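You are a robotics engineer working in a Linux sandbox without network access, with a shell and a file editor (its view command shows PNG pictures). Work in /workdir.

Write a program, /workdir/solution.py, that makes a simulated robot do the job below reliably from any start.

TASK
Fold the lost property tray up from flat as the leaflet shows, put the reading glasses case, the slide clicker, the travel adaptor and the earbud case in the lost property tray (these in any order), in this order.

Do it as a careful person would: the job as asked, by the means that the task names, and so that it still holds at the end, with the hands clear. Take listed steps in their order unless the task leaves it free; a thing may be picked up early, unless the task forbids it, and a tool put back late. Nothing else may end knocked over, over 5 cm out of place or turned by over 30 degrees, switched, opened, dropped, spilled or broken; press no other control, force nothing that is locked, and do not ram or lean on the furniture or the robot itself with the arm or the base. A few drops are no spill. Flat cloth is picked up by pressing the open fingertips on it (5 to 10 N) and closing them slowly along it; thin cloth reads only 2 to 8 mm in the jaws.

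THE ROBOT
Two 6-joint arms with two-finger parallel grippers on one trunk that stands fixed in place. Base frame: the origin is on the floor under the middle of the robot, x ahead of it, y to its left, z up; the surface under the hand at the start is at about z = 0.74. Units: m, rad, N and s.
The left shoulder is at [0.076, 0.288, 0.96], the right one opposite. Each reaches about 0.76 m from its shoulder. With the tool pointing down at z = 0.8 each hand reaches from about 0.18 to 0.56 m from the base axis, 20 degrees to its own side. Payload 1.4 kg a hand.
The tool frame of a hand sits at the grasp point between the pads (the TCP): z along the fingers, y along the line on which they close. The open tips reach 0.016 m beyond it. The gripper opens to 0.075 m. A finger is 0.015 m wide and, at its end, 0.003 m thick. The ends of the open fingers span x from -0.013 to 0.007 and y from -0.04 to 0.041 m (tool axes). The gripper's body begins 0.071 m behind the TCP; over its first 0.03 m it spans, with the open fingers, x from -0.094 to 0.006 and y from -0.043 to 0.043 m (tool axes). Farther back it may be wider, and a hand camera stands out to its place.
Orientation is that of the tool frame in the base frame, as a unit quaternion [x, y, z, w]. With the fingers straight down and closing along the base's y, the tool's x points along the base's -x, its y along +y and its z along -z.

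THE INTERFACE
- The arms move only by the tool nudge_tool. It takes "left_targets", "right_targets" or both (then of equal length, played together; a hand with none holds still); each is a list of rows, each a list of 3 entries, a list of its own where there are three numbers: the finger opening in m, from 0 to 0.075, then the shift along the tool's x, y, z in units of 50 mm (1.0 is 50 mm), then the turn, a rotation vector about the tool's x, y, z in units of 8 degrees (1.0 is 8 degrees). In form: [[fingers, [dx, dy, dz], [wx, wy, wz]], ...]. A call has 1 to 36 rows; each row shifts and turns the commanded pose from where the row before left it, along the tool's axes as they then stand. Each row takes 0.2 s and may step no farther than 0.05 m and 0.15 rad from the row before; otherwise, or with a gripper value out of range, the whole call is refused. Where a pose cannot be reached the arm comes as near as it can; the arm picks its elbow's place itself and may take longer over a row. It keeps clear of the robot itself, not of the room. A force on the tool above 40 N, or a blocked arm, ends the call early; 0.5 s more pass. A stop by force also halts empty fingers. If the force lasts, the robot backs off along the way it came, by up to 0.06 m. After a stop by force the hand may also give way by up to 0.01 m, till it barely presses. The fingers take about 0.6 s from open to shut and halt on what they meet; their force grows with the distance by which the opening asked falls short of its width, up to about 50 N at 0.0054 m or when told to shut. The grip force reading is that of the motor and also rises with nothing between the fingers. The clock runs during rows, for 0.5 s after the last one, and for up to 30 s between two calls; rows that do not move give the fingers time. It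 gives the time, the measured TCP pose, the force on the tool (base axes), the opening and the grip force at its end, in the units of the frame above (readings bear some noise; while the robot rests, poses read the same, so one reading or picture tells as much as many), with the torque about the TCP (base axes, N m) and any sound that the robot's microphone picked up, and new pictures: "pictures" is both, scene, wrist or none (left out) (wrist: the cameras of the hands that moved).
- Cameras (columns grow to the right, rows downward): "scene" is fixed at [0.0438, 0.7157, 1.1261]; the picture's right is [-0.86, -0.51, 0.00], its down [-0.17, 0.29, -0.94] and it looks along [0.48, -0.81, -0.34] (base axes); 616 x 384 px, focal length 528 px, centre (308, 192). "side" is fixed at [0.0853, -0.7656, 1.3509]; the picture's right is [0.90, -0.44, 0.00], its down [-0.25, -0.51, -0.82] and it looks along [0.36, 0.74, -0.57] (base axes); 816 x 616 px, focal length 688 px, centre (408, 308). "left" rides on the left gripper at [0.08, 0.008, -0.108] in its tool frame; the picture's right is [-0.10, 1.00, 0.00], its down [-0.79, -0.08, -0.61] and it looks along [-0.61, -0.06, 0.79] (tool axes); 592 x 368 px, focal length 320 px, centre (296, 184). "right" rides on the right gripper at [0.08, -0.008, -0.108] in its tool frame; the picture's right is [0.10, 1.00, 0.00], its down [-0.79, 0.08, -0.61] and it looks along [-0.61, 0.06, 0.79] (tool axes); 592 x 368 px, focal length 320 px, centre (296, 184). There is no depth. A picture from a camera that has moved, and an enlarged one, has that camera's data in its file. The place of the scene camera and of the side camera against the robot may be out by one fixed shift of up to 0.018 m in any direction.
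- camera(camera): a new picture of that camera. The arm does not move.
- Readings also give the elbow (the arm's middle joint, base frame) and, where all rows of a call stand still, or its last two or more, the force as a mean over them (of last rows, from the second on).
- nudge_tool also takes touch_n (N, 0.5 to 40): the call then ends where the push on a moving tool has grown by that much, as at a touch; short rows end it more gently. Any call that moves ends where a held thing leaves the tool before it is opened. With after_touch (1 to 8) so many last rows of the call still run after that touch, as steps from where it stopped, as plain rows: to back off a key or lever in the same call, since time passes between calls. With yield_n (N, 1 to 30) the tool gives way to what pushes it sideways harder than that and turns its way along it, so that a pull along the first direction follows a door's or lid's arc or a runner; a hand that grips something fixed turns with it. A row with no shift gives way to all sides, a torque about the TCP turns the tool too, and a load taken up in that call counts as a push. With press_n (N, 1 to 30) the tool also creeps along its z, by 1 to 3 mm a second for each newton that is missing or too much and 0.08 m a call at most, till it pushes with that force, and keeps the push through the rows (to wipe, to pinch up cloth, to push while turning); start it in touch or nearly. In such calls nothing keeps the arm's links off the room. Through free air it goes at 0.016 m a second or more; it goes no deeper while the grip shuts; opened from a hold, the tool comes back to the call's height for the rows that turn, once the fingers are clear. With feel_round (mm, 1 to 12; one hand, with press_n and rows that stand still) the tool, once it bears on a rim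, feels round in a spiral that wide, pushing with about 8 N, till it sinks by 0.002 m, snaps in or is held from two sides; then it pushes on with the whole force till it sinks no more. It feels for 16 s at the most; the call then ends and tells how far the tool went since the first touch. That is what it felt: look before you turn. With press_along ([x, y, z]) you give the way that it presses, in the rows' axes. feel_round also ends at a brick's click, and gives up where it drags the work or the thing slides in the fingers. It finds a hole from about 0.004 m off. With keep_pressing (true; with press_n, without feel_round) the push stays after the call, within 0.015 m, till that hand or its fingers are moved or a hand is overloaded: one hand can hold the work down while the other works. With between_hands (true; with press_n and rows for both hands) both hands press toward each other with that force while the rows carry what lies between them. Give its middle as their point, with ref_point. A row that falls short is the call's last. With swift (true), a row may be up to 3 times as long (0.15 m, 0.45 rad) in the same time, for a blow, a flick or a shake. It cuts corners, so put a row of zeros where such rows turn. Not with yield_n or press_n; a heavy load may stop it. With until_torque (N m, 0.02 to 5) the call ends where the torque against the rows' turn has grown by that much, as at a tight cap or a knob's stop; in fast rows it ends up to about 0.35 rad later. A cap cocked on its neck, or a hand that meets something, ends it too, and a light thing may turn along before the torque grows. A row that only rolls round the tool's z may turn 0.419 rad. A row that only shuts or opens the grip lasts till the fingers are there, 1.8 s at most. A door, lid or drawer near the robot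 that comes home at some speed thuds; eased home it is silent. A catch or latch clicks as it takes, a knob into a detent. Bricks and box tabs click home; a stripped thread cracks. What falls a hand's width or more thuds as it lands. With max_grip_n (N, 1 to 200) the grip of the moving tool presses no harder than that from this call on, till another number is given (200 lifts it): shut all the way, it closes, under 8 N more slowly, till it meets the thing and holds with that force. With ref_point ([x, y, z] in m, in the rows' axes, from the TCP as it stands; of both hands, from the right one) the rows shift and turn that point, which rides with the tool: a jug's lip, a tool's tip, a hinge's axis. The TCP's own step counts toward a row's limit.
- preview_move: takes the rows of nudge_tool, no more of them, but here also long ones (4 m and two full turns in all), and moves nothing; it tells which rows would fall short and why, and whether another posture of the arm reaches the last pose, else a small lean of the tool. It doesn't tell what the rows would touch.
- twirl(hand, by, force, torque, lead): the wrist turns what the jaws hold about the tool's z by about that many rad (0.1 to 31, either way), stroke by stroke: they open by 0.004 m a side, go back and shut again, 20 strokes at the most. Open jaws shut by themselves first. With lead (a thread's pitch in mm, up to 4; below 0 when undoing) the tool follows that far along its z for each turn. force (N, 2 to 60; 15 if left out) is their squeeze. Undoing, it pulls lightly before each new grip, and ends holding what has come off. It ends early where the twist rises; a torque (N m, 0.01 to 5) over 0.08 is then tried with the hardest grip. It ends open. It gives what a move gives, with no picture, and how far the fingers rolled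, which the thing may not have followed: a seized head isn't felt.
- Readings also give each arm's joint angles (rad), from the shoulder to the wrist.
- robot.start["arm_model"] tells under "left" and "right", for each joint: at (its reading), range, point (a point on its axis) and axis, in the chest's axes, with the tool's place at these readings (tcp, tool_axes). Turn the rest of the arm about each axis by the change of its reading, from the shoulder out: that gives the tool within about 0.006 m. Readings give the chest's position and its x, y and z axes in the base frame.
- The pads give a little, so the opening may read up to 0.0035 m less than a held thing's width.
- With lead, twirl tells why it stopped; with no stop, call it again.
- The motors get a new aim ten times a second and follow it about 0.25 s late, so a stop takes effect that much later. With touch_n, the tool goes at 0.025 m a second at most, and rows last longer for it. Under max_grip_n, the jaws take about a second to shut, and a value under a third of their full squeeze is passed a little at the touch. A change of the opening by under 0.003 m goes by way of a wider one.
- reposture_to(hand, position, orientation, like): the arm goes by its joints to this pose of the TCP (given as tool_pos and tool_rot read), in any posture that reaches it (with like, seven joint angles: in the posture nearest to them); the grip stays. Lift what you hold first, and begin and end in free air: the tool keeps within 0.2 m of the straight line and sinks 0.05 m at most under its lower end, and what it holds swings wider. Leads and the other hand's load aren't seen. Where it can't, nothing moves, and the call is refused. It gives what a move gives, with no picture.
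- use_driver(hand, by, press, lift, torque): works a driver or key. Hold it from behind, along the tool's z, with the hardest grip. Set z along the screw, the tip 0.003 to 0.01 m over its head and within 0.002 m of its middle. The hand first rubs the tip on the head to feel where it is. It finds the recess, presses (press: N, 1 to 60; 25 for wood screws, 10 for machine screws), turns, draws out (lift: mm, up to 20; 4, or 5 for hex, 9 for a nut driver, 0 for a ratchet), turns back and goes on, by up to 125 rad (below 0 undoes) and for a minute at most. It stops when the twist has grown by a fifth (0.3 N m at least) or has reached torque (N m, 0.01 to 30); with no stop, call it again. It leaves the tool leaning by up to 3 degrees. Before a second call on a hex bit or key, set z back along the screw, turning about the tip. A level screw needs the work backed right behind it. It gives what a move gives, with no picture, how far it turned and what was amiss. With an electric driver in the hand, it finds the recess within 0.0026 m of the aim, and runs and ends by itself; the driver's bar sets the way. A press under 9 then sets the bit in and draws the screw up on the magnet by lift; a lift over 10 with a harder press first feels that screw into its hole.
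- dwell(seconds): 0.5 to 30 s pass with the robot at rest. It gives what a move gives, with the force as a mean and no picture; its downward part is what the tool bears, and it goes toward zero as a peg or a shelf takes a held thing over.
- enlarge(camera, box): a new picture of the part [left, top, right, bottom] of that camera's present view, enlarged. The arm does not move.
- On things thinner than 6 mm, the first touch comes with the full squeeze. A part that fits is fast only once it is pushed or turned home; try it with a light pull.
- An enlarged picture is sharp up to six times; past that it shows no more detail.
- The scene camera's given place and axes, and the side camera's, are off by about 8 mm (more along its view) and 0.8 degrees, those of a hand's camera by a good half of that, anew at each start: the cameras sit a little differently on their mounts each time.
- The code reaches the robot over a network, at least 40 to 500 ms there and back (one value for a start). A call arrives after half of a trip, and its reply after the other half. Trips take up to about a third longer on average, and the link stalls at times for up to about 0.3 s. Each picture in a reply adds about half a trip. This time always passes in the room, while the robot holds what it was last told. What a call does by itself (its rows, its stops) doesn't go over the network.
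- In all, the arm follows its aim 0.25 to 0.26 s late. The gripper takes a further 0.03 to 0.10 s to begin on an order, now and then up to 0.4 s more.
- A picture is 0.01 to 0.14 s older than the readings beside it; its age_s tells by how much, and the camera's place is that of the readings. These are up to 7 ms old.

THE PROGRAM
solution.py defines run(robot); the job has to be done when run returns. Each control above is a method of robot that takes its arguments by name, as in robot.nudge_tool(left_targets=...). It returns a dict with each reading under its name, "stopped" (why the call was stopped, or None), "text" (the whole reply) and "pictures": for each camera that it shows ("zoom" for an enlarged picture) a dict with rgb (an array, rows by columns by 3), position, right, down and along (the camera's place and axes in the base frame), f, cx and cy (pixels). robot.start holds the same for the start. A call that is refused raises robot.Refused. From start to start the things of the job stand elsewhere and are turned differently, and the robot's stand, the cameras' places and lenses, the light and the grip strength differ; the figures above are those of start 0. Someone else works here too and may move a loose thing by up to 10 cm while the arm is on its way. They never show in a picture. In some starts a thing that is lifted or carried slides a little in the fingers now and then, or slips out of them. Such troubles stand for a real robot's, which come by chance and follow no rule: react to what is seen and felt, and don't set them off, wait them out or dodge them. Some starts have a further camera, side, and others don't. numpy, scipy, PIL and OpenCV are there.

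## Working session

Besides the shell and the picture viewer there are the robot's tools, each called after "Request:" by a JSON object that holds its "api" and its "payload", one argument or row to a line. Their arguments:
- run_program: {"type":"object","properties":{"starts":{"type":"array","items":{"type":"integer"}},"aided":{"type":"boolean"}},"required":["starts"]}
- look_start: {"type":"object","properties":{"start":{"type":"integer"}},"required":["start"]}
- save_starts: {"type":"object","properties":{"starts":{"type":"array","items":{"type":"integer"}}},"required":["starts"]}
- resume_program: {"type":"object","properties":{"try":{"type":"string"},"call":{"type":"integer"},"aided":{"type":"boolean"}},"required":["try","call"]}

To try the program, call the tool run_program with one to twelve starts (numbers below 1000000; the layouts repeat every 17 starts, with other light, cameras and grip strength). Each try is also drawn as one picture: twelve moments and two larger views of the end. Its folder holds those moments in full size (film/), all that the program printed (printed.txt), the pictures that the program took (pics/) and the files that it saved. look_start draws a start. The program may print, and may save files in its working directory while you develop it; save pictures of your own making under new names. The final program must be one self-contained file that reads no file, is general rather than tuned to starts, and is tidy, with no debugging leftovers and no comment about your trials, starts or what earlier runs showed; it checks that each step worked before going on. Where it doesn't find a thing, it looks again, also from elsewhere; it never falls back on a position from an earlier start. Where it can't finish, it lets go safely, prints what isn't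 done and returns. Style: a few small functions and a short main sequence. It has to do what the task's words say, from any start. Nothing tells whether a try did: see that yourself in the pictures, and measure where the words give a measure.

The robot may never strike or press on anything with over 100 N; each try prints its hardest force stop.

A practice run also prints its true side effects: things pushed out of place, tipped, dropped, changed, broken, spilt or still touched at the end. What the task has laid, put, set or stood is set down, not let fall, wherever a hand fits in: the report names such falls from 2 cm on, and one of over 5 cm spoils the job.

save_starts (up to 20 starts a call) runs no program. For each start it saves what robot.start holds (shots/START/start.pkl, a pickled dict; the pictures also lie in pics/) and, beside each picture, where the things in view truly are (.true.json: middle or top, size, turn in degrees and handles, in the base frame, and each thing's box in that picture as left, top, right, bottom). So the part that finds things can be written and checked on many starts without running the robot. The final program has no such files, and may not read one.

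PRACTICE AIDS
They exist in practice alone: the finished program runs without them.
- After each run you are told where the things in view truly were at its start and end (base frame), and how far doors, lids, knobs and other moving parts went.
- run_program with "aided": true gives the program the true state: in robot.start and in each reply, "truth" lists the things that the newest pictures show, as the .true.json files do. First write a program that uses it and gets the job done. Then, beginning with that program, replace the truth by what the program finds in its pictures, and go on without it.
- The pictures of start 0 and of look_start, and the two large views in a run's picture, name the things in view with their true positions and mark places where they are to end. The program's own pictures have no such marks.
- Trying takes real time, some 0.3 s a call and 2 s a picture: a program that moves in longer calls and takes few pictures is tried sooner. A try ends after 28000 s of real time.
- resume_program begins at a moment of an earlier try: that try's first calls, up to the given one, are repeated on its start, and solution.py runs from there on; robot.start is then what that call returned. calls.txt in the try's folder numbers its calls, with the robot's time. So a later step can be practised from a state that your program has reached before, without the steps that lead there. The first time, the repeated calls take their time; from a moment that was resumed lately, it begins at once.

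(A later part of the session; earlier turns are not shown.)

```bash
cd /workdir; ls; ls dev; wc -l dev/*.py; cat dev/b.sh; cat dev/l.sh
```

```text
dev
pics
runs
shots
solution.py
start0
b.sh
cal1.py
cal2.py
calout.pkl
col.py
core.py
dbg.py
dims.py
dry.py
e1.py
e10.py
e11.py
e12.py
e13.py
e14.py
e15.py
e16.py
e17.py
e18.py
e19.py
e2.py
e20.py
e21.py
e22.py
e23.py
e24.py
e25.py
e26.py
e27.py
e28.py
e29.py
e3.py
e30.py
e31.py
e32.py
e33.py
e34.py
e35.py
e36.py
e37.py
e38.py
e39.py
e4.py
e40.py
e41.py
e42.py
e43.py
e5.py
e6.py
e7.py
e8.py
e9.py
ends.py
flap.py
fold.py
kin.py
l.sh
lib0.py
mont.py
pair.py
reach.py
rect.py
summ.py
sv.py
t1.py
t10.py
t11.py
t2.py
t3.py
t4.py
t5.py
t6.py
t7.py
t8.py
t9.py
tips.py
top.py
trk.py
tt.py
vis.py
    14 dev/cal1.py
    35 dev/cal2.py
    24 dev/col.py
   218 dev/core.py
    61 dev/dbg.py
    14 dev/dims.py
    39 dev/dry.py
    24 dev/e1.py
    36 dev/e10.py
    23 dev/e11.py
    28 dev/e12.py
    37 dev/e13.py
    31 dev/e14.py
    25 dev/e15.py
    45 dev/e16.py
    86 dev/e17.py
    20 dev/e18.py
   111 dev/e19.py
    20 dev/e2.py
     7 dev/e20.py
    13 dev/e21.py
    35 dev/e22.py
    27 dev/e23.py
    27 dev/e24.py
    20 dev/e25.py
    21 dev/e26.py
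    23 dev/e27.py
     8 dev/e28.py
     9 dev/e29.py
    13 dev/e3.py
     9 dev/e30.py
    25 dev/e31.py
     6 dev/e32.py
    27 dev/e33.py
    21 dev/e34.py
    34 dev/e35.py
    20 dev/e36.py
    10 dev/e37.py
    28 dev/e38.py
    22 dev/e39.py
    18 dev/e4.py
     8 dev/e40.py
     9 dev/e41.py
    10 dev/e42.py
    14 dev/e43.py
    17 dev/e5.py
    15 dev/e6.py
    18 dev/e7.py
    28 dev/e8.py
    29 dev/e9.py
    51 dev/ends.py
   107 dev/flap.py
   245 dev/fold.py
    23 dev/kin.py
    67 dev/lib0.py
    16 dev/mont.py
    14 dev/pair.py
    13 dev/reach.py
    10 dev/rect.py
    10 dev/summ.py
     5 dev/sv.py
    11 dev/t1.py
    12 dev/t10.py
    14 dev/t11.py
    36 dev/t2.py
    28 dev/t3.py
    20 dev/t4.py
     9 dev/t5.py
     8 dev/t6.py
     9 dev/t7.py
     5 dev/t8.py
    18 dev/t9.py
    44 dev/tips.py
    16 dev/top.py
    22 dev/trk.py
    15 dev/tt.py
   125 dev/vis.py
  2415 total
#!/bin/bash
cd /workdir; cat dev/vis.py dev/core.py dev/trk.py dev/dbg.py dev/fold.py dev/$1.py > solution.py; shift
for s in "$@"; do python3 dev/dry.py $s 2>&1 | tail -8 | cut -c1-200; done
#!/bin/bash
cd /workdir; R=$(ls -d runs/* | tail -1); [ -n "$3" ] && R=$(ls -d runs/*_start$3 | tail -1); echo $R; cut -c1-${W:-220} $R/log.txt; tail -5 $R/printed.txt; rm -f dev/m1.png; ls $R/z*.png >/dev/null 2>&1 && python3 dev/mont.py dev/m1.png ${1:-4} ${2:-400} $R/z*.png
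```

```bash
cd /workdir; cat dev/core.py
```

```text
DOWN=np.diag([-1.,1,-1]); JOINTS=[0,1,3,4,5,6]
SAG=np.radians([0,0.1,0.05,0.75,1.0,0]); LAG=np.radians([0.14,0.28,0.15,0.25,0.18,0.24])
def turn(axis,a):
    x,y,z=axis; K=np.array([[0,-z,y],[z,0,-x],[-y,x,0]]); return np.eye(3)+np.sin(a)*K+(1-np.cos(a))*K@K
def rotvec(R): return Rot.from_matrix(R).as_rotvec()
def tool(yaw=0,tx=0,ty=0):
    """fingers down, camera looking along yaw, then leant so that the fingers point tx, ty degrees along x, y"""
    return rv(np.radians([ty,-tx,0]))@Rz(yaw)@DOWN
KP=np.array([76,76,76,10.5,10.5,11.]); FLEX=np.radians([0.1,0.1,0.05,0.75,1.0,0.5]); NOLOAD=np.zeros(6)
class Unreachable(Exception): pass
class Arm:
    def __init__(s,name,start):
        m=start['arm_model'][name]; s.name=name; s.side=1 if name=='left' else -1
        chest=np.array(start['chest position'])
        s.at=np.array(m['at'])[JOINTS]; s.lo,s.hi=np.array(m['range'])[JOINTS].T
        s.pts=np.array(m['point'])[JOINTS]+chest; ax=np.array(m['axis'])[JOINTS]; s.ax=ax/np.linalg.norm(ax,axis=1)[:,None]
        s.tcp=np.array(m['tcp'])+chest; s.axes=Rot.from_matrix(np.array(m['tool_axes']).T).as_matrix()
        s.err=np.zeros(12); s.read(start); s.gap=min(0.075,s.width); s.sync()
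    def fk(s,q):
        R,t,P,A=np.eye(3),np.zeros(3),[],[]
        for p,a,d in zip(s.pts,s.ax,q-s.at):
            P.append(R@p+t); A.append(R@a); r=turn(a,d); t=t+R@(p-r@p); R=R@r
        return R@s.tcp+t,R@s.axes,np.array(P),np.array(A)
    def ik(s,p,R,q):
        for _ in range(30):
            a,B,P,A=s.fk(q); e=np.r_[p-a,0.2*rotvec(R@B.T)]
            if e@e<1e-10: return q
            Jm=np.vstack([np.cross(A,a-P).T,0.2*A.T]); d=np.linalg.solve(Jm.T@Jm+1e-5*np.eye(6),Jm.T@e)
            q=q+d*min(1,0.4/np.abs(d).max())
        return None
    def sag(s,q):
        p,R,P,A=s.fk(q); tau=np.zeros(6)
        for c,m,j in(((P[1]+P[2])/2,1.4,2),((P[2]+P[3])/2,1.0,3),(P[4],0.8,4),(p+R@[-0.044,0,-0.11],0.9,6)):
            tau[:j]+=(A[:j]*np.cross(c-P[:j],[0,0,-9.8*m])).sum(1)
        return SAG*tau
    def read(s,r):
        n=s.name; s.seen=np.array(r[n+'_tool_pos']),Rot.from_quat(r[n+'_tool_rot']).as_matrix()
        q=np.array(r[n+'_joint angles'])[JOINTS]; k=s.ik(*s.seen,q); s.q=q if k is None else k
        s.width=r[n+'_finger_gap']; s.force=np.array(r[n+'_wrist_force'])
    def true(s):
        return s.fk(s.q+s.sag(s.q)+s.err[:6]-FLEX*KP*(s.qc+s.trim-s.q)*s.load.any())[:2]
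    def sync(s): s.cmd=s.seen; s.qc=s.q; s.trim=np.zeros(6); s.load=NOLOAD; s.goal=s.true()
    def torques(s,q,load):
        p,R,P,A=s.fk(q); return np.cross(A,p-P)@load[:3]+A@load[3:]
    def fine(s,path):
        """the joint path in steps that fit a row"""
        out,last,pose=[],s.qc,s.cmd
        for q,gap in path:
            for n in range(1,99):
                Q=[last+(q-last)*i/n for i in range(1,n+1)]; F=[pose]+[s.fk(k+s.trim) for k in Q]
                if all(np.linalg.norm(a[0]-b[0])<0.045 and np.linalg.norm(rotvec(a[1].T@b[1]))<0.14 for a,b in zip(F,F[1:])): break
            out+=[(k,gap) for k in Q]; last,pose=q,F[-1]
        return out
    def joints(s,p,R,q=None,margin=0.02,load=NOLOAD):
        q=s.ik(p,R,s.qc if q is None else q)
        if q is None: return None
        q=q-s.err[:6]-s.sag(q)+(1/KP+FLEX)*s.torques(q,load)
        return q if (q>s.lo+margin).all() and (q<s.hi-margin).all() else None
    def nearest(s,p,R,q,load=NOLOAD):
        """the joints that come nearest to a pose out of reach"""
        lo,hi=s.lo+0.06,s.hi-0.06; q=np.clip(q+s.err[:6]+s.sag(q),lo,hi)
        for _ in range(40):
            a,B,P,A=s.fk(q); e=np.r_[p-a,0.06*rotvec(R@B.T)]; J=np.vstack([np.cross(A,a-P).T,0.06*A.T]); pull=J.T@e
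            J[:,((q<=lo)&(pull<0))|((q>=hi)&(pull>0))]=0; q=np.clip(q+np.linalg.solve(J.T@J+3e-4*np.eye(6),J.T@e),lo,hi)
        if np.linalg.norm(e)>0.025: raise Unreachable(f'the {s.name} hand cannot reach {np.round(p,3)}')
        print('NEAR',where(),(e*1e3).round()) if np.linalg.norm(e)>0.004 else 0
        return np.clip(q-s.err[:6]-s.sag(q)+(1/KP+FLEX)*s.torques(q,load),s.lo+0.02,s.hi-0.02)
def between(a,b,f): return a[0]+f*(b[0]-a[0]),rv(f*rotvec(b[1]@a[1].T))@a[1]
STIFF=[]
class Rig:
    def __init__(s,robot):
        s.robot=robot; s.r=robot.start; s.left,s.right=s.arms=[Arm(n,robot.start) for n in('left','right')]
        s.pose=None; s.stops=0; s.ang={}; s.truth={}; s.note(s.r)
    def note(s,r):
        for t in r.get('truth',[]): s.truth[t['name'].replace('lost property tray','').strip() or 'tray']=t
    def W(s,x,y,z): return np.array([s.pose[0],s.pose[1],TABLE])+Rz(s.pose[2])@[x,y,z]
    def local(s,p): return Rz(-s.pose[2])@(p-[s.pose[0],s.pose[1],TABLE])
    def at(s,x,y,z,R,gap=None,off=(0,0,0.016),push=(0,0,0),twist=(0,0,0)):
        T=Rz(s.pose[2]); R=T@R; F=T@push; return s.W(x,y,z)-R@off,R,gap,np.r_[F,T@twist+np.cross(R@off,F)]
    def path(s,arm,ways,step,ang):
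        a,g,q,la,out=arm.goal,arm.gap,arm.qc,arm.load,[]
        for w in ways:
            b=(a[0] if w[0] is None else np.array(w[0],float),a[1] if w[1] is None else w[1]); gg=g if w[2] is None else w[2]
            lb=w[3] if len(w)>3 else NOLOAD
            n=max(1,int(np.ceil(max(np.linalg.norm(lb-la)/3.5,np.linalg.norm(lb[3:]-la[3:])/0.4,np.linalg.norm(b[0]-a[0])/step,np.linalg.norm(rotvec(b[1]@a[1].T))/ang))))
            for i in range(1,n+1):
                aim,load=between(a,b,i/n),la+(lb-la)*i/n; k=arm.joints(*aim,q,load=load); q=arm.nearest(*aim,q,load) if k is None else k
                out.append((q,gg))
            a,g,la=b,gg,lb
        return out,(a,la)
    def play(s,paths,hold=0,**kw):
        paths={a:a.fine(p) for a,p in paths.items()}; n=max(map(len,paths.values()))+hold; rows={}
        for arm,path in paths.items():
            rows[arm]=[]
            for q,g in path+path[-1:]*(n-len(path)):
                p,R=arm.cmd; arm.cmd=arm.fk(q+arm.trim)[:2]; arm.qc=q; arm.gap=g
                rows[arm].append([float(np.clip(g,0,0.075)),(R.T@(arm.cmd[0]-p)/0.05).round(6).tolist(),(rotvec(R.T@arm.cmd[1])/np.radians(8)).round(6).tolist()])
        pics=kw.pop('pictures','none')
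        for i in range(0,n,36):
            before=[a.force.round().astype(int).tolist() for a in s.arms]; q0={a:a.q for a in s.arms}
            s.r=s.robot.nudge_tool(**{a.name+'_targets':r[i:i+36] for a,r in rows.items()},pictures=pics if i+36>=n else 'none',**kw); s.note(s.r)
            for a in s.arms: a.read(s.r); STIFF.append(np.r_[a.qc+a.trim-a.q,a.torques(a.q,np.r_[a.force,s.r[a.name+'_wrist_torque']])])
            short=[k for k in s.r if 'out of reach' in k or 'short' in k]
            for k in s.r:
                if 'sound' in k or 'heard' in k: print('SOUND',k,s.r[k])
            if s.r['stopped'] or short:
                print('STOP',(s.r['stopped'] or '').split('): ')[-1][:22],where(),before,(s.r['stopped'] or '')[:0]+s.r['text'][s.r['text'].find('row'):][:12],*[s.r[k].split(':')[1][:34] for k in short])
                if 'blocked (hand' in (s.r['stopped'] or ''):
                    w=s.r['stopped'].split(); a=s.left if 'left' in w[4] else s.right; k=paths[a][min(i+int(w[3])-1,len(paths[a])-1)][0] if a in paths else a.qc; A,B=a.fk(k),a.fk(q0[a])
                    print('  LAG',round(np.linalg.norm(A[0]-B[0])*1e3),np.degrees(np.linalg.norm(rotvec(A[1].T@B[1]))).round(1),np.degrees(k-q0[a]).round())
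                for a in s.arms: a.sync()
                s.stops+=1
                return False
        return True
    def go(s,plans,step=0.03,ang=0.11,**kw):
        paths={}; goals={}
        for arm,w in plans.items(): paths[arm],goals[arm]=s.path(arm,[w] if isinstance(w,tuple) else w,step,ang)
        for arm in goals: arm.goal,arm.load=goals[arm]
        return s.play(paths,**kw)
    def swing(s,plans,**kw):
        """by the joints, through free air"""
        paths={}
        for arm,(p,R,g,*_) in plans.items():
            q=arm.joints(p,R)
            if q is None: q=arm.nearest(p,R,arm.qc)
            arm.trim=np.zeros(6); arm.load=NOLOAD; g=arm.gap if g is None else g
            paths[arm]=[(q,g)]; arm.goal=np.array(p,float),R
        return s.play(paths,**kw)
    def settle(s,arms,tol=0.001,tries=3):
        for _ in range(tries):
            todo=[a for a in arms if np.linalg.norm(a.fk(a.q)[0]-a.fk(a.qc)[0])>tol]
            if not todo: break
            for a in todo: a.trim=np.clip(a.trim+a.qc-a.q,-0.012,0.012)
            s.play({a:[(a.qc,a.gap)] for a in todo})
    def shot(s,arm):
        r=s.r if arm.name in s.r.get('pictures',{}) else s.robot.camera(camera=arm.name); s.note(r)
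        pic=r['pictures'][arm.name]; pic.update(arm=arm,q=arm.q,gap=arm.width,sag=arm.sag(arm.q),tool=arm.fk(arm.q)[:2]); return pic
def hand_cam(pic,err,slack=np.zeros(6)):
    """the true tool pose and camera pose of a hand's picture"""
    p0,R0=pic['tool']; c,C=cam_of(pic); p,R=pic['arm'].fk(pic['q']+pic['sag']+err[:6]+slack)[:2]
    return (p,R),(p+R@(R0.T@(c-p0)+err[6:9]),R@rv(err[9:])@R0.T@C)
def find_tip(rgb,uv,w=45):
    x0,y0=int(uv[0]-w),int(uv[1]-w); v=rgb[y0:y0+2*w+15,x0:x0+2*w].max(2).astype(np.float32)
    v=cv2.resize(v,None,fx=3,fy=3,interpolation=cv2.INTER_LINEAR)
    n,lab=cv2.connectedComponents((v<62).astype(np.uint8)); low=lab[-1][lab[-1]>0]
    if not len(low): return None
    ys,xs=np.nonzero(lab==np.bincount(low).argmax()); top=ys.min()
    if top<9 or top>len(v)-30 or np.ptp(xs[ys<top+24])>45: return None
    cx=int(xs[ys<top+9].mean()); col=v[top-9:top+15,cx]; mid=(col[0]+col[-1])/2
    y=top-9+np.interp(-mid,-np.minimum.accumulate(col),np.arange(24))
    return np.array([x0+(xs[(ys>y+3)&(ys<y+9)].mean()-1)/3,y0+(y-1)/3])
def tip_marks(pics):
    out=[]
    for sg in(1,-1):
        P=np.array([0.0055,sg*(pics[0]['gap']/2+0.0015),0.0155]); p,R=pics[0]['tool']
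        T=find_tip(np.percentile([k['rgb'] for k in pics],65,axis=0),proj(pics[0],cam_of(pics[0]),p+R@P))
        if T is not None and np.isfinite(T).all(): out.append((P,T))
    return out
def coarse_blank(pics,ang={},cams=None):
    cell=0.005; X,Y=np.meshgrid(np.arange(0,0.95,cell),np.arange(-0.65,0.65,cell),indexing='ij')
    Rs,ts=frames(np.zeros(3),ang); polys=[PANELS[k][3]@R.T+t for k,R,t in zip(NAMES,Rs,ts)]
    P=np.stack([X,Y,0*X+np.vstack(polys)[:,2].mean()*0.6+0.4*TABLE],-1); vote=np.zeros(X.shape,np.float32)
    for pic in pics:
        card,table=classify(pic)[:2]; cam=hand_cam(pic,pic['err'])[1] if 'err' in pic else cam_of(pic); uv=proj(pic,cam,P).astype(np.float32)
        vote+=cv2.remap(card.astype(np.float32)-table,uv[...,0],uv[...,1],cv2.INTER_LINEAR)*((P-cam[0])@cam[1][:,2]>0.05)
    best=(-1e9,)
    for psi in range(-90,90,2):
        m=np.zeros((121,121),np.uint8)
        for k in polys: cv2.fillPoly(m,[((k@Rz(psi).T)[:,1::-1]/cell+60).round().astype(np.int32)],1)
        t=2*m.astype(np.float32)-cv2.dilate(m,np.ones((13,13),np.uint8))
        _,v,_,(j,i)=cv2.minMaxLoc(cv2.filter2D(vote,-1,t,borderType=cv2.BORDER_CONSTANT)); best=max(best,(v,X[i,j],Y[i,j],psi))
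    return np.array(best[1:],float)
ERR_SD=np.r_[.008,.015,.015,.05,.035,.035,[.005]*3,[.009]*3]; SLACK_SD=np.radians([.15,.1,.1,.3,.3,.25])
def calibrate(g,pics):
    marks={a:tip_marks([p for p in pics if p['arm'] is a]) for a in g.arms}
    def part(x,p): i=3+12*g.arms.index(p['arm']); return x[i:i+12]
    def model(x):
        return (*frames(x[:3],{}),[hand_cam(p,part(x,p),x[27+6*i:33+6*i] if len(x)>27 else 0)[1] for i,p in enumerate(pics)])
    def extra(x):
        out=[]
        for a in g.arms:
            p=next(k for k in pics if k['arm'] is a); (t,R),cam=hand_cam(p,part(x,p))
            out+=[(proj(p,cam,t+R@P)-uv)/0.7 for P,uv in marks[a]]
        return np.concatenate(out+[[]])
    sd=np.r_[.02,.02,4,ERR_SD,ERR_SD]; x0=np.r_[g.pose,np.zeros(24)]
    x,info=fit(pics,model,x0,sd,(45,45,30,20,12),extra=extra)
    pad=np.zeros(6*len(pics))
    x,info=fit(pics,model,np.r_[x,pad],np.r_[sd,np.tile(SLACK_SD,len(pics))],(8,4),np.r_[x0,pad],extra)
    g.pose=x[:3]
    for i,a in enumerate(g.arms): a.err=x[3+12*i:15+12*i]; a.goal=a.true()
    print('CAL',g.pose,info['inl'],info['tot'],round(info['rms'],2),[len(m) for m in marks.values()])
    learn_looks(g.arms,pics,*model(x))
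def learn_looks(arms,pics,Rs,ts,cams):
    """the card's tint in each hand's camera, and the part of its picture that the open gripper fills"""
    for a in arms:
        mine=[(p,c) for p,c in zip(pics,cams) if p['arm'] is a]
        a.tint=np.median(np.concatenate([np.dstack(tints(p['rgb'])[:2])[(cover(p,c,Rs,ts)>0)&classify(p)[0]] for p,c in mine]),axis=0)
        a.blind=cv2.dilate((np.max([tints(p['rgb'])[2] for p,_ in mine],axis=0)<100).astype(np.uint8),np.ones((9,9),np.uint8))>0
def view(arm,target,dist,yaw,lean):
    """tool pose whose camera, lean degrees off straight down, has target in the clear part of its picture"""
    R=Rz(yaw)@rv([0,np.radians(20-lean),0])@DOWN
    return np.array(target)-R@(np.array([0.08,0,-0.108])+dist*np.array([-np.sin(0.35),0,np.cos(0.35)])),R,0.075
def home(arm): return np.array([0.27,0.3*arm.side,0.96]),DOWN,0.075
def reachable_view(arm,target,dist,yaw,leans):
    for d in(dist,dist-0.03,dist-0.06):
        for lean in leans:
            v=view(arm,target,d,yaw,lean)
            if v[0][2]>TABLE+0.1 and v[0][0]>0.17 and arm.joints(*v[:2],arm.at,0.08) is not None: return v
def survey(g):
    g.pose=coarse_blank(list(g.robot.start['pictures'].values()))
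    g.swing({a:home(a) for a in g.arms}); pics=[]
    for a in g.arms:
        for x,y,dist,yaw in((0,0.13,0.34,-5),(0,0.05,0.33,-45),(0,0.1,0.3,-85),(-0.03,0.17,0.26,-45),(0.04,0.17,0.26,10)):
            v=reachable_view(a,g.W(x,y*a.side,0),dist,yaw*a.side,(10,20,30,40,50))
            if v: g.swing({a:v},hold=2,pictures='wrist'); pics.append(g.shot(a))
        g.swing({a:home(a)})
    g.calpics=pics
    return calibrate(g,pics)
```

```bash
cd /workdir; cat dev/fold.py; cat dev/e43.py
```

```text
sin=lambda a:np.sin(np.radians(a)); cos=lambda a:np.cos(np.radians(a))
UP=np.array([0,0,1.])
def rise(g,A,dz,**kw): g.go({A:(A.goal[0]+[0,0,dz],A.goal[1],None)},**kw)
def tip(g,A,off):
    p,R=A.true(); return g.local(p+R@np.array(off))
class Edge:
    def __init__(s,g,A,hinge,out,key,pitch=0):
        s.pitch=rv([0,np.radians(pitch),0]); s.L=[]
        s.g,s.A,s.hinge,s.out,s.key=g,A,np.array([*hinge,0]),np.array([*out,0.]),key
        s.yaw=-90*A.side if out[0] else 0; s.inner=-np.sign(tool(s.yaw)[:,1]@s.out)
    def __call__(s,d,z,roll,gap,w=None,down=0,M=0,inw=0):
        return s.g.at(*(s.hinge-d*s.out+z*UP),tool(s.yaw,*roll*s.out[:2])@s.pitch,gap,(0.005,s.inner*(gap if w is None else w)/2,0.016),-inw*s.out-down*UP,M*np.cross(s.out,UP))
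    def depth(s): return (s.hinge-tip(s.g,s.A,(0,s.inner*s.A.width/2,0.016)))@s.out
    def roll(s): return np.degrees(np.arcsin((s.A.true()[1]@s.pitch.T)[:,2]@Rz(s.g.pose[2])@s.out))
    def brief(s): return brief(s.g,s.A,s.key)
def B(P):
    A=P.A; return f"{ang(P.g,P.key):.0f}/{A.width*1e3:.0f}/{P.g.r[A.name+'_grip_force']:.0f}"
def step(P,w,**kw):
    ok=P.g.go({P.A:w},**kw); anchor(P); return ok
def seize(P,rest,spans,d=0.008,N=21):
    """one fingertip against the crease, the other pad against the free edge"""
    g,A=P.g,P.A; flat=rest<4; r0=-4 if flat else 0; w0=min(0.075,spans[0]+0.018); z=0.018+0.053*sin(max(rest,0)); P.r=0; stops=g.stops
    g.swing({A:P(d,z+0.05,r0+5,w0)},max_grip_n=200); step(P,P(d,z,r0,w0),hold=1); g.settle([A]); step(P,P(d,0.008,r0,w0))
    step(P,P(d,0.004,r0,w0,down=8,M=-0.25*flat),step=0.01); step(P,lean(P,0,w0,N,0.016 if flat else 0.003))
    for span in spans:
        if g.stops>stops: return False
        ws=np.linspace(A.gap,span-0.0048,int((A.gap-span+0.0048)/0.0033)+1)[1:]
        step(P,[lean(P,0,w,N,0.22*w if flat else 0.003,w=w) for w in ws],hold=2); P.L.append(B(P))
        if g.r[A.name+'_grip_force']>7: break
    step(P,lean(P,0,0,N,0.008 if flat else 0),hold=2,max_grip_n=15); P.L.append(B(P))
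    return g.stops==stops and (rest>20 or A.width>spans[-1]-0.007)
def roll(P,top,least,stride=10,N=21):
    g,A=P.g,P.A; R=P.base[1]
    while P.r<top:
        rs=np.minimum(P.r+np.arange(2.5,stride+1,2.5),top); P.r=r=rs[-1]; P.base=P.base[0],R
        ok=step(P,[lean(P,k,0,N-min(k/4,9),-0.005-0.0002*k,1,w=A.width) for k in np.unique(rs)],ang=0.08,hold=1,max_grip_n=15+r/100); P.L.append(B(P))
        if not ok or A.width<least: return False
    return True
def release(P):
    g,A=P.g,P.A; anchor(P); r=max(P.roll(),0)
    step(P,lean(P,-r*0.3,0.075,min(12,-A.load[2]),w=0.07),ang=0.13,hold=1,max_grip_n=200); step(P,lean(P,-r*0.4,0.075,3))
    g.go({A:(A.goal[0]+[0,0,0.06],A.goal[1],0.075)}); print(P.key,A.name[0],*P.L); P.L=[]
def overfold(P,top):
    g,A=P.g,P.A
    for _ in range(5):
        if not 0.008<A.width<0.045: break
        step(P,lean(P,0,0,12,-0.005,w=max(A.width-0.006,0)),hold=2,max_grip_n=26); P.L.append('c'+B(P))
    if not 0.001<A.width<0.008: return release(P)
    P.L+=crease(P,P.roll(),top); g.go({A:P(0.02,0.012,-5,0.05)},hold=2,max_grip_n=200); rise(g,A,0.06); print(P.key,A.name[0],*P.L); P.L=[]
def crease(P,r,top):
    g,A=P.g,P.A
    L=[]
    while r<top:
        anchor(P); step=min(16,top-r); r+=step
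        base=P.base[0]; P.base=base,P(0,0,r-step,0)[1]
        g.go({A:lean(P,step,0,12,-0.042-0.00035*r)},max_grip_n=200,ang=0.07); L.append(B(P))
    anchor(P); P.base=P.base[0],P(0,0,r,0)[1]
    g.go({A:[lean(P,10-r,0,8,-0.02),lean(P,-10-r,0,4)]}); L.append(B(P))
    return L
class Failed(Exception): pass
def photo(g,A,w):
    g.swing({A:w},hold=2,pictures='wrist'); pic=g.shot(A); pic['err']=A.err; return pic
def overview(g,A,x=0):
    for dist,lean in((0.31,45),(0.29,38),(0.27,30),(0.24,22)):
        for yaw in(-90,-75,-60,-40):
            w=view(A,g.W(x,0.15*A.side,0.02),dist,g.pose[2]+yaw*A.side,lean)
            if A.joints(*w[:2],A.at,0.08) is not None: return photo(g,A,w)
    return photo(g,A,home(A))
def observe(g,pics,joints=(),guesses=((),)):
    miss,pose,ang=refine(pics,g.pose,g.ang,joints,guesses)[:3]
    if miss>0.07:
        m,p,a=refine(pics,coarse_blank(pics,g.ang),g.ang,joints,guesses,reaches=(45,30,18,9,4))[:3]; print('SEARCH',round(miss,3),round(m,3))
        if m<miss: miss,pose,ang=m,p,a
    g.pose,g.ang=pose,ang; keepshots(g,pics)
    return miss
def glance(P,joint,guesses):
    g,A=P.g,P.A; wide=overview(g,A,P.hinge[0]/2); observe(g,[wide],[joint],[(k,) for k in guesses]); rest=g.ang[joint]
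    w=P(0.016,0.03+0.053*sin(max(rest,0)),0,0.075)
    if A.joints(*w[:2]) is None or rest>64: return rest
    g.swing({A:P(0.03,0.08,6,0.075)})
    miss=observe(g,[wide,photo(g,A,w)],[joint],[(rest,)]); rest=g.ang[joint]
    if DEBUG or abs(rest-ang(g,P.key))>5 or miss>0.04: print(f'  seen {rest:.1f}/{ang(g,P.key):.1f} miss {miss:.3f}',g.pose.round(3),state(g).split('|')[1][:15])
    return rest
def finger(g,A,x,y,z,push=0):
    """the shut fingertips on a point of the tray, leant away from the shoulder as far as the reach asks"""
    p=g.W(x,y,z); way=(p-A.pts[1])[:2]; far=np.linalg.norm(way); tilt=np.clip(200*(far-0.38),0,35)*way/far
    R=tool(-15*A.side,tilt[0],tilt[1]-8*A.side); return p-R@[0,0,0.016],R,0.004,np.r_[0,0,-push,0,0,0]
def drag(g,target):
    """slides the tray under the fingertips of both hands"""
    start=g.pose.copy(); d=target-start; x=np.clip(0.42-start[0],-0.055,0); spot={A:(x,0.1*A.side) for A in g.arms}
    g.swing({A:finger(g,A,*spot[A],0.1) for A in g.arms},max_grip_n=200)
    g.go({A:[finger(g,A,*spot[A],0.012),finger(g,A,*spot[A],0.003,9)] for A in g.arms},step=0.02)
    spot={A:tip(g,A,(0,0,0.016)) for A in g.arms}; n=int(np.ceil(max(np.linalg.norm(d[:2])/0.025,abs(d[2])/8))); bias={A:np.zeros(6) for A in g.arms}
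    for i in range(1,n+1):
        g.pose=start+d*i/n; follow(g,{A:finger(g,A,*spot[A],9) for A in g.arms},bias,0.005 if i==n else 0.012,8)
    g.go({A:(*A.true(),None) for A in g.arms}); g.go({A:(A.goal[0]+[0,0,0.09],A.goal[1],None) for A in g.arms}); g.swing({A:home(A) for A in g.arms})
def centre(g,A,x,slack=0.011):
    for _ in range(3):
        target=np.array([x,np.clip(g.pose[1],-0.04,0.04),0])
        if (np.abs(target-g.pose)<[slack,0.02,5]).all(): return
        g.swing({A:home(A)}); drag(g,target); observe(g,[overview(g,A)]); print('drag',target,g.pose.round(3))
    if abs(target[0]-g.pose[0])>slack+0.003: raise Failed('drag')
def ear(g,A,a,top=152):
    b=A.side; key='e'+('F' if a>0 else 'N')+('L' if b>0 else 'R'); w=max(g.ang['wall',a],50); l=0.055; start=g.ang.get(('ear',a,b),0)
    def P(phi,gap,z=0.03,out=0):
        yaw=b*(90-phi) if a<0 else -b*(90-phi)
        return g.at(a*(0.0765+out-l*sin(phi)),b*(0.12+l*cos(phi)),z,tool(np.clip(yaw*b,-100,78)*b),gap)
    out=0.038*cos(w)/sin(w); g.swing({A:P(start,0.05,0.12,out)}); phi=start+8
    ok=g.go({A:P(start,0.05,0.03,out)},hold=1) and g.go({A:P(phi,0,0.03,out/2)},hold=4) and 0.001<A.width<0.007; L=[brief(g,A,key)]
    if ok:
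        g.go({A:[P(p,0) for p in np.linspace(phi,top,9)[1:]]},ang=0.13); L.append(brief(g,A,key)); phi=88; g.ang['ear',a,b]=75
        g.go({A:[P(p,0) for p in(130,110,88)]},ang=0.13)
    g.go({A:P(phi,0.03,0.03,out/2)},hold=1); g.go({A:P(phi,0.03,0.11)})
    print(key,' '.join(L),'->',ang(g,key)); return ok
def follow(g,aims,bias,tol=0.0025,tries=3,cap=10):
    """to the aims, pushing more or less till the hands are there; bias keeps the extra push"""
    for k in range(tries):
        was={A:A.true()[0] for A in aims}; g.go({A:(p,R,gap,load+bias[A]) for A,(p,R,gap,load) in aims.items()},step=0.015); done=True
        for A,w in aims.items():
            now=A.true()[0]; miss=w[0]-now; far=np.linalg.norm(miss); t,_,P,X=A.fk(A.q); J=np.cross(X,t-P).T
            if far<tol: continue
            gain=max(0.8,0.008/far) if np.linalg.norm(now-was[A])<0.0015 else 0.8; done=False
            bias[A][:3]=np.clip(bias[A][:3]+gain*np.linalg.solve(J/KP@J.T,miss),-cap,cap)
        if done: break
    if DEBUG: print('   follow',k,[(bias[A][:3].round(1).tolist(),((w[0]-A.true()[0])*1e3).round().tolist()) for A,w in aims.items()])
    return done
DEBUG=0
def look(g,A,joints,guesses):
    miss=observe(g,[overview(g,A)],joints,guesses); g.swing({A:home(A)})
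    print('look',round(miss,3),g.pose.round(3),[round(g.ang[j]) for j in joints],state(g).split('|')[1][:15])
def anchor(P):
    p,R=P.A.true(); P.base=p+R@[0.005,P.inner*P.A.width/2,0.016],R; P.w=P.A.width
def lean(P,roll,gap,down,at=0,inw=0,w=None,shift=0):
    """from the anchored pose: rolled about the inner tip, pressing at a point that far outside it"""
    out=Rz(P.g.pose[2])@P.out; axis=np.cross(out,UP); I,R0=P.base; R=rv(axis*np.radians(roll))@R0
    off=np.array([0.005,P.inner*(P.w if w is None else w)/2,0.016]); F=-inw*out-down*UP
    return I+shift*out-R@off,R,gap,np.r_[F,np.cross(R@off+at*out,F)]
PEEK=0
class Holder:
    """one hand's shut fingertips pressed on the tray's floor"""
    def __init__(s,g,B,x,y,n=19,R=None):
        s.g,s.B=g,B; H=lambda z,n=0:g.at(x,y,z,tool(0,12,-27*B.side) if R is None else R,0.002,push=(0,0,-n)); s.load=H(0,n)[3]
        g.swing({B:H(0.1)},max_grip_n=200); g.go({B:H(0.018)}); g.go({B:H(0.004,3)},step=0.005); s.press()
    def press(s):
        if not s.B.load.any() or s.B.load[2]>s.load[2]+1: s.g.go({s.B:(*s.B.true(),None,s.load)})
    def leave(s):
        g,B=s.g,s.B; g.go({B:(*B.true(),None)}); rise(g,B,0.1)
class Flap:
    """poses of the outer fingertip at one flap, in mm outward from its crease and up from the table"""
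    def __init__(s,holder,A,hinge,out,ks,pitch=0):
        s.holder,s.g,s.A,s.ks,s.pitch=holder,holder.g,A,ks,pitch; s.hinge,s.out=np.array([*hinge,0]),np.array([*out,0.]); s.axis=np.cross(s.out,UP)
        s.yaw=-90*A.side if out[0] else 0; s.outer=np.sign(tool(s.yaw)[:,1]@s.out); s.bias=np.zeros(6); s.dz=1.5; s.b=A.side; s.x=0.005*bool(out[0])
    def __call__(s,u,z,lean,gap,inw=0,down=0,M=0):
        R=tool(s.yaw,*-lean*s.out[:2])@rv([0,-np.radians(s.pitch),0])
        p,R,gap,load=s.g.at(*(s.hinge+u/1e3*s.out+(z+s.dz)/1e3*UP),R,gap/1e3,(s.x,s.outer*gap/2e3,0.016),-inw*s.out-down*UP,M*s.axis)
        return p,R,gap,load+s.bias
    def tip(s):
        q=(tip(s.g,s.A,(s.x,s.outer*s.A.width/2,0.016))-s.hinge)*1e3; return q@s.out,q[2]-s.dz
    def log(s,k=''):
        g,A=s.g,s.A; g.note(g.robot.camera(camera='scene')) if PEEK else 0; u,z=s.tip(); f=Rz(-g.pose[2])@s.bias[:3]; lean=-np.degrees(np.arcsin((A.true()[1]@rv([0,np.radians(s.pitch),0]))[:,2]@Rz(g.pose[2])@s.out))
        d=g.local(np.array(g.truth['tray']['centre']))*1e3; e=s.ks[0][-1]
        print(f' {k} ({u:.0f},{z:.0f},{lean:.0f}) g{A.width*1e3:.0f} b({-f@s.out:.0f},{-f[2]:.0f})',*[round(ang(g,k)) for k in s.ks],'|',*[round(ang(g,k)) for k in('F','N','eF'+e,'eN'+e) if e in'LR' and ang(g,'F')>1],f'y{d@s.out:.0f}',f"{(g.truth['tray']['yaw']-g.pose[2])%180-90:.0f}")
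    def go(s,*ways,tag='',**kw):
        s.holder.press(); ok=s.g.go({s.A:[s(*w) for w in ways]},**kw)
        if tag: s.log(tag)
        return ok
    def run(s,*ways,tol=0.004,tries=3,cap=4,log=1):
        """through the ways, pushing more or less till the hand is at each"""
        A=s.A
        for w in ways:
            for _ in range(tries):
                was=A.true()[0]; s.go(w,step=0.015); now=A.true()[0]; miss=s(*w)[0]-now; far=np.linalg.norm(miss)
                if far<tol: break
                t,_,P,X=A.fk(A.q); J=np.cross(X,t-P).T; gain=max(0.8,0.008/far) if np.linalg.norm(now-was)<0.0015 else 0.8
                s.bias[:3]=np.clip(s.bias[:3]+gain*np.linalg.solve(J/KP@J.T,miss),-cap,cap)
            if log or w is ways[-1]: s.log(tuple(int(k) for k in w[:2]))
    def zoom(s,name): zoom(s.g,s.g.W(0,0.13*s.b,0.05),0.15,name,'side' if s.b<0 else 'scene')
def end_flap(holder,A): return Flap(holder,A,(0,0.1233*A.side),(0,A.side),[k+('L' if A.side>0 else 'R') for k in'oti'])
def arc(r,th,lean,gap,along,across): return r*cos(th),r*sin(th),lean,gap,along*cos(th)+across*sin(th),along*sin(th)-across*cos(th)
def land(E,r,lean,gap):
    E.g.swing({E.A:E(r+12,60,lean,gap)},max_grip_n=200); E.go((r+11,12,lean,gap)); E.go((r+10,0,lean,gap,0,3),(r+10,0,lean,gap,0,9),step=0.004); E.dz+=E.tip()[1]
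def slide_in(E,r,H,lean,gap,tag='in'):
    E.go(*[(r,0,lean,gap,h,v) for h,v in((H,8),(H,8),(H+1,7),(H+1,5),(H+1,5),(H,3))],step=0.01,hold=1,tag=tag)
    return E.tip()[0]>r-8
def lever(g,a,rest,top=54,H=5.5,lean=4):
    """holds one long wall down and lifts the blank by the other's edge"""
    A,B=g.arms[::a]; holder=Holder(g,B,-0.096*a,0.02*B.side,17,tool(-90*B.side,3*a)@rv([0,np.radians(-22 if a>0 else -32),0]))
    E=Flap(holder,A,(-0.0765*a,0.03*A.side),(a,0),['N','F'] if a>0 else['F','N'],28 if a>0 else 20); r=153+52.8*cos(rest); F=lambda th:0.5+0.03*th
    if rest<6: land(E,r,lean,65); ok=slide_in(E,r,H,lean,65)
    else: g.swing({A:E(r+14,60,lean,65)}); E.go((r+14,8,lean,65),(r+12,2,lean,65,0,3),step=0.015); E.go((r,2,lean,65,H-1,3),hold=2,tag='in'); ok=True
    for ths in((5,10,16),(24,32),(40,47,top)):
        ok=ok and E.go(*[arc(r-1-th/20,th,lean,65,H-th/18,F(th)) for th in ths],step=0.014,tag=ths[-1]) and np.hypot(*E.tip())>r-17
    if ok: E.go(*[arc(r-3,th,lean,65,2,0) for th in(44,34,26)],arc(r+22,20,lean,65,0,0),tag='back')
    u,z=E.tip(); E.go((u,z+20,lean,65),(max(u,170),z+50,lean,65)); holder.leave(); print(state(g))
def start_walls(g):
    keys=[('wall',-1),('wall',1)]; x=np.clip(g.pose[0],0.395,0.43); A=g.arms[int(g.pose[1]<0)]
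    for _ in range(7):
        centre(g,A,x,0.015); near,far=[g.ang.get(k,0) for k in keys]
        if min(near,far)>10: return
        a=1 if near<6 or near<far else -1
        lever(g,a,far if a>0 else near); g.swing({B:home(B) for B in g.arms}); look(g,A,keys,[(near,far),(18,far) if a>0 else(near,18)])
    raise Failed('levers')
def wall(g,A,a):
    P=Edge(g,A,(a*0.0765,0.095*A.side),(a,0),'F' if a>0 else 'N',-15 if a>0 else -25); x=0.39 if a>0 else 0.405
    for i in range(8):
        centre(g,A,x,0.015); rest=glance(P,('wall',a),(15,30,50,75)); top=62 if a>0 else 48
        if rest>64: print(P.key,'done',rest); return
        if abs(g.pose[0]-x)>0.02: continue
        while top>30 and A.joints(*P(0,0.003,top,0)[:2],load=P(0,0.003,top,0,0,14,0.7)[3]) is None: top-=2
        held=seize(P,rest,[0.0528*cos(rest)+0.001],N=19)
        if held: roll(P,top,0.044 if rest<17 else 0.02,16,19)
        overfold(P,top) if held and rest>17 else release(P)
    raise Failed('wall')
def ears(g):
    L,R=g.arms
    for A,B in((L,R),(R,L)):
        keys=[('ear',a,A.side) for a in(-1,1)]
        for _ in range(5):
            centre(g,A,0.405,0.02); look(g,A,keys,[(i,j) for i in(0,75) for j in(0,75)]); todo=[k for k in keys if g.ang[k]<62]
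            if not todo: break
            stops=g.stops; holder=Holder(g,B,0,0.045*B.side,13)
            for k in todo:
                if g.stops>stops or not ear(g,A,k[1]): break
            holder.leave(); g.swing({a:home(a) for a in g.arms})
        else: raise Failed('ears')
def lift_end(E,H=5.5,lean=4):
    land(E,109.7,lean,60)
    if not slide_in(E,109.7,H,lean,60): return False
    for ths in((10,20),(32,45)):
        if not(E.go(*[arc(109-th/10,th,lean,60,H-th/15,1) for th in ths],step=0.01,tag=ths[-1]) and np.hypot(*E.tip())>92): return False
    E.run(*[arc(r,th,10,50,1,1.5) for r,th in((99,62),(95,80),(93,98))],tries=1)
    E.run(arc(90,117,5,50,1,2.5),tries=2)
    E.bias[:]=0; E.go(arc(92,95,10,50,0,0),arc(95,70,10,50,0,0),(85,85,10,50),tag='back')
    return True
def roll_end(E):
    g,A,b=E.g,E.A,E.b; E.pitch=10
    W=lambda u,z,lean,gap,H,V,M:(u,z,lean,gap,H,V,M+(V*u-H*z)/1e3)
    E.go((90,120,15,46),(125,105,30,46),(108,42,40,46),tag='round')
    E.run(W(55,42,42,46,0.5,0,0.05),W(21,43,43,45,1.5,1,0.1),W(9,42,35,44,1.5,2,0.15),W(4,38,22,42,2,4,0.2),tries=2)
    if b<0: E.zoom('over')
    E.run(W(3,31,11,39,1,5,0.2),W(2,22,3,36,1,5,0.2),W(2,13,0,32,1,4,0.2))
    if b<0: E.zoom('down')
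    E.run(W(2,8,0,20,1,3,0.2),tries=2); E.go(W(2,7,0,0,1,3,0.2),hold=4,tag='pinch')
    E.go(W(2,5,0,0,1,12,0.2),hold=2,tag='press'); E.bias[:]=0
    E.go((12,12,0,34),hold=2,tag='open'); E.go((12,120,0,34),hold=1,tag='off'); E.zoom('done')
def run(robot):
    g=Rig(Count(robot)); survey(g); L,R=g.arms; ckpt(g,'cal')
    try:
        start_walls(g); ckpt(g,'lever'); A=L if g.pose[1]>0 else R
        for a in(1,-1): wall(g,A,a)
        g.swing({A:home(A)}); ckpt(g,'walls'); ears(g); print(state(g)); ckpt(g,'ears')
        global PEEK; PEEK=1
        for A,B in((L,R),(R,L)):
            H=Holder(g,B,0,0.045*B.side,16); E=end_flap(H,A)
            for _ in range(3):
                if lift_end(E): roll_end(E); break
                E.bias[:]=0; u,z=E.tip(); E.go((u,z+20,4,60),(u,z+50,4,60))
            H.leave(); g.swing({a:home(a) for a in g.arms}); print(state(g))
    except (Unreachable,Failed) as e: print(e)
```

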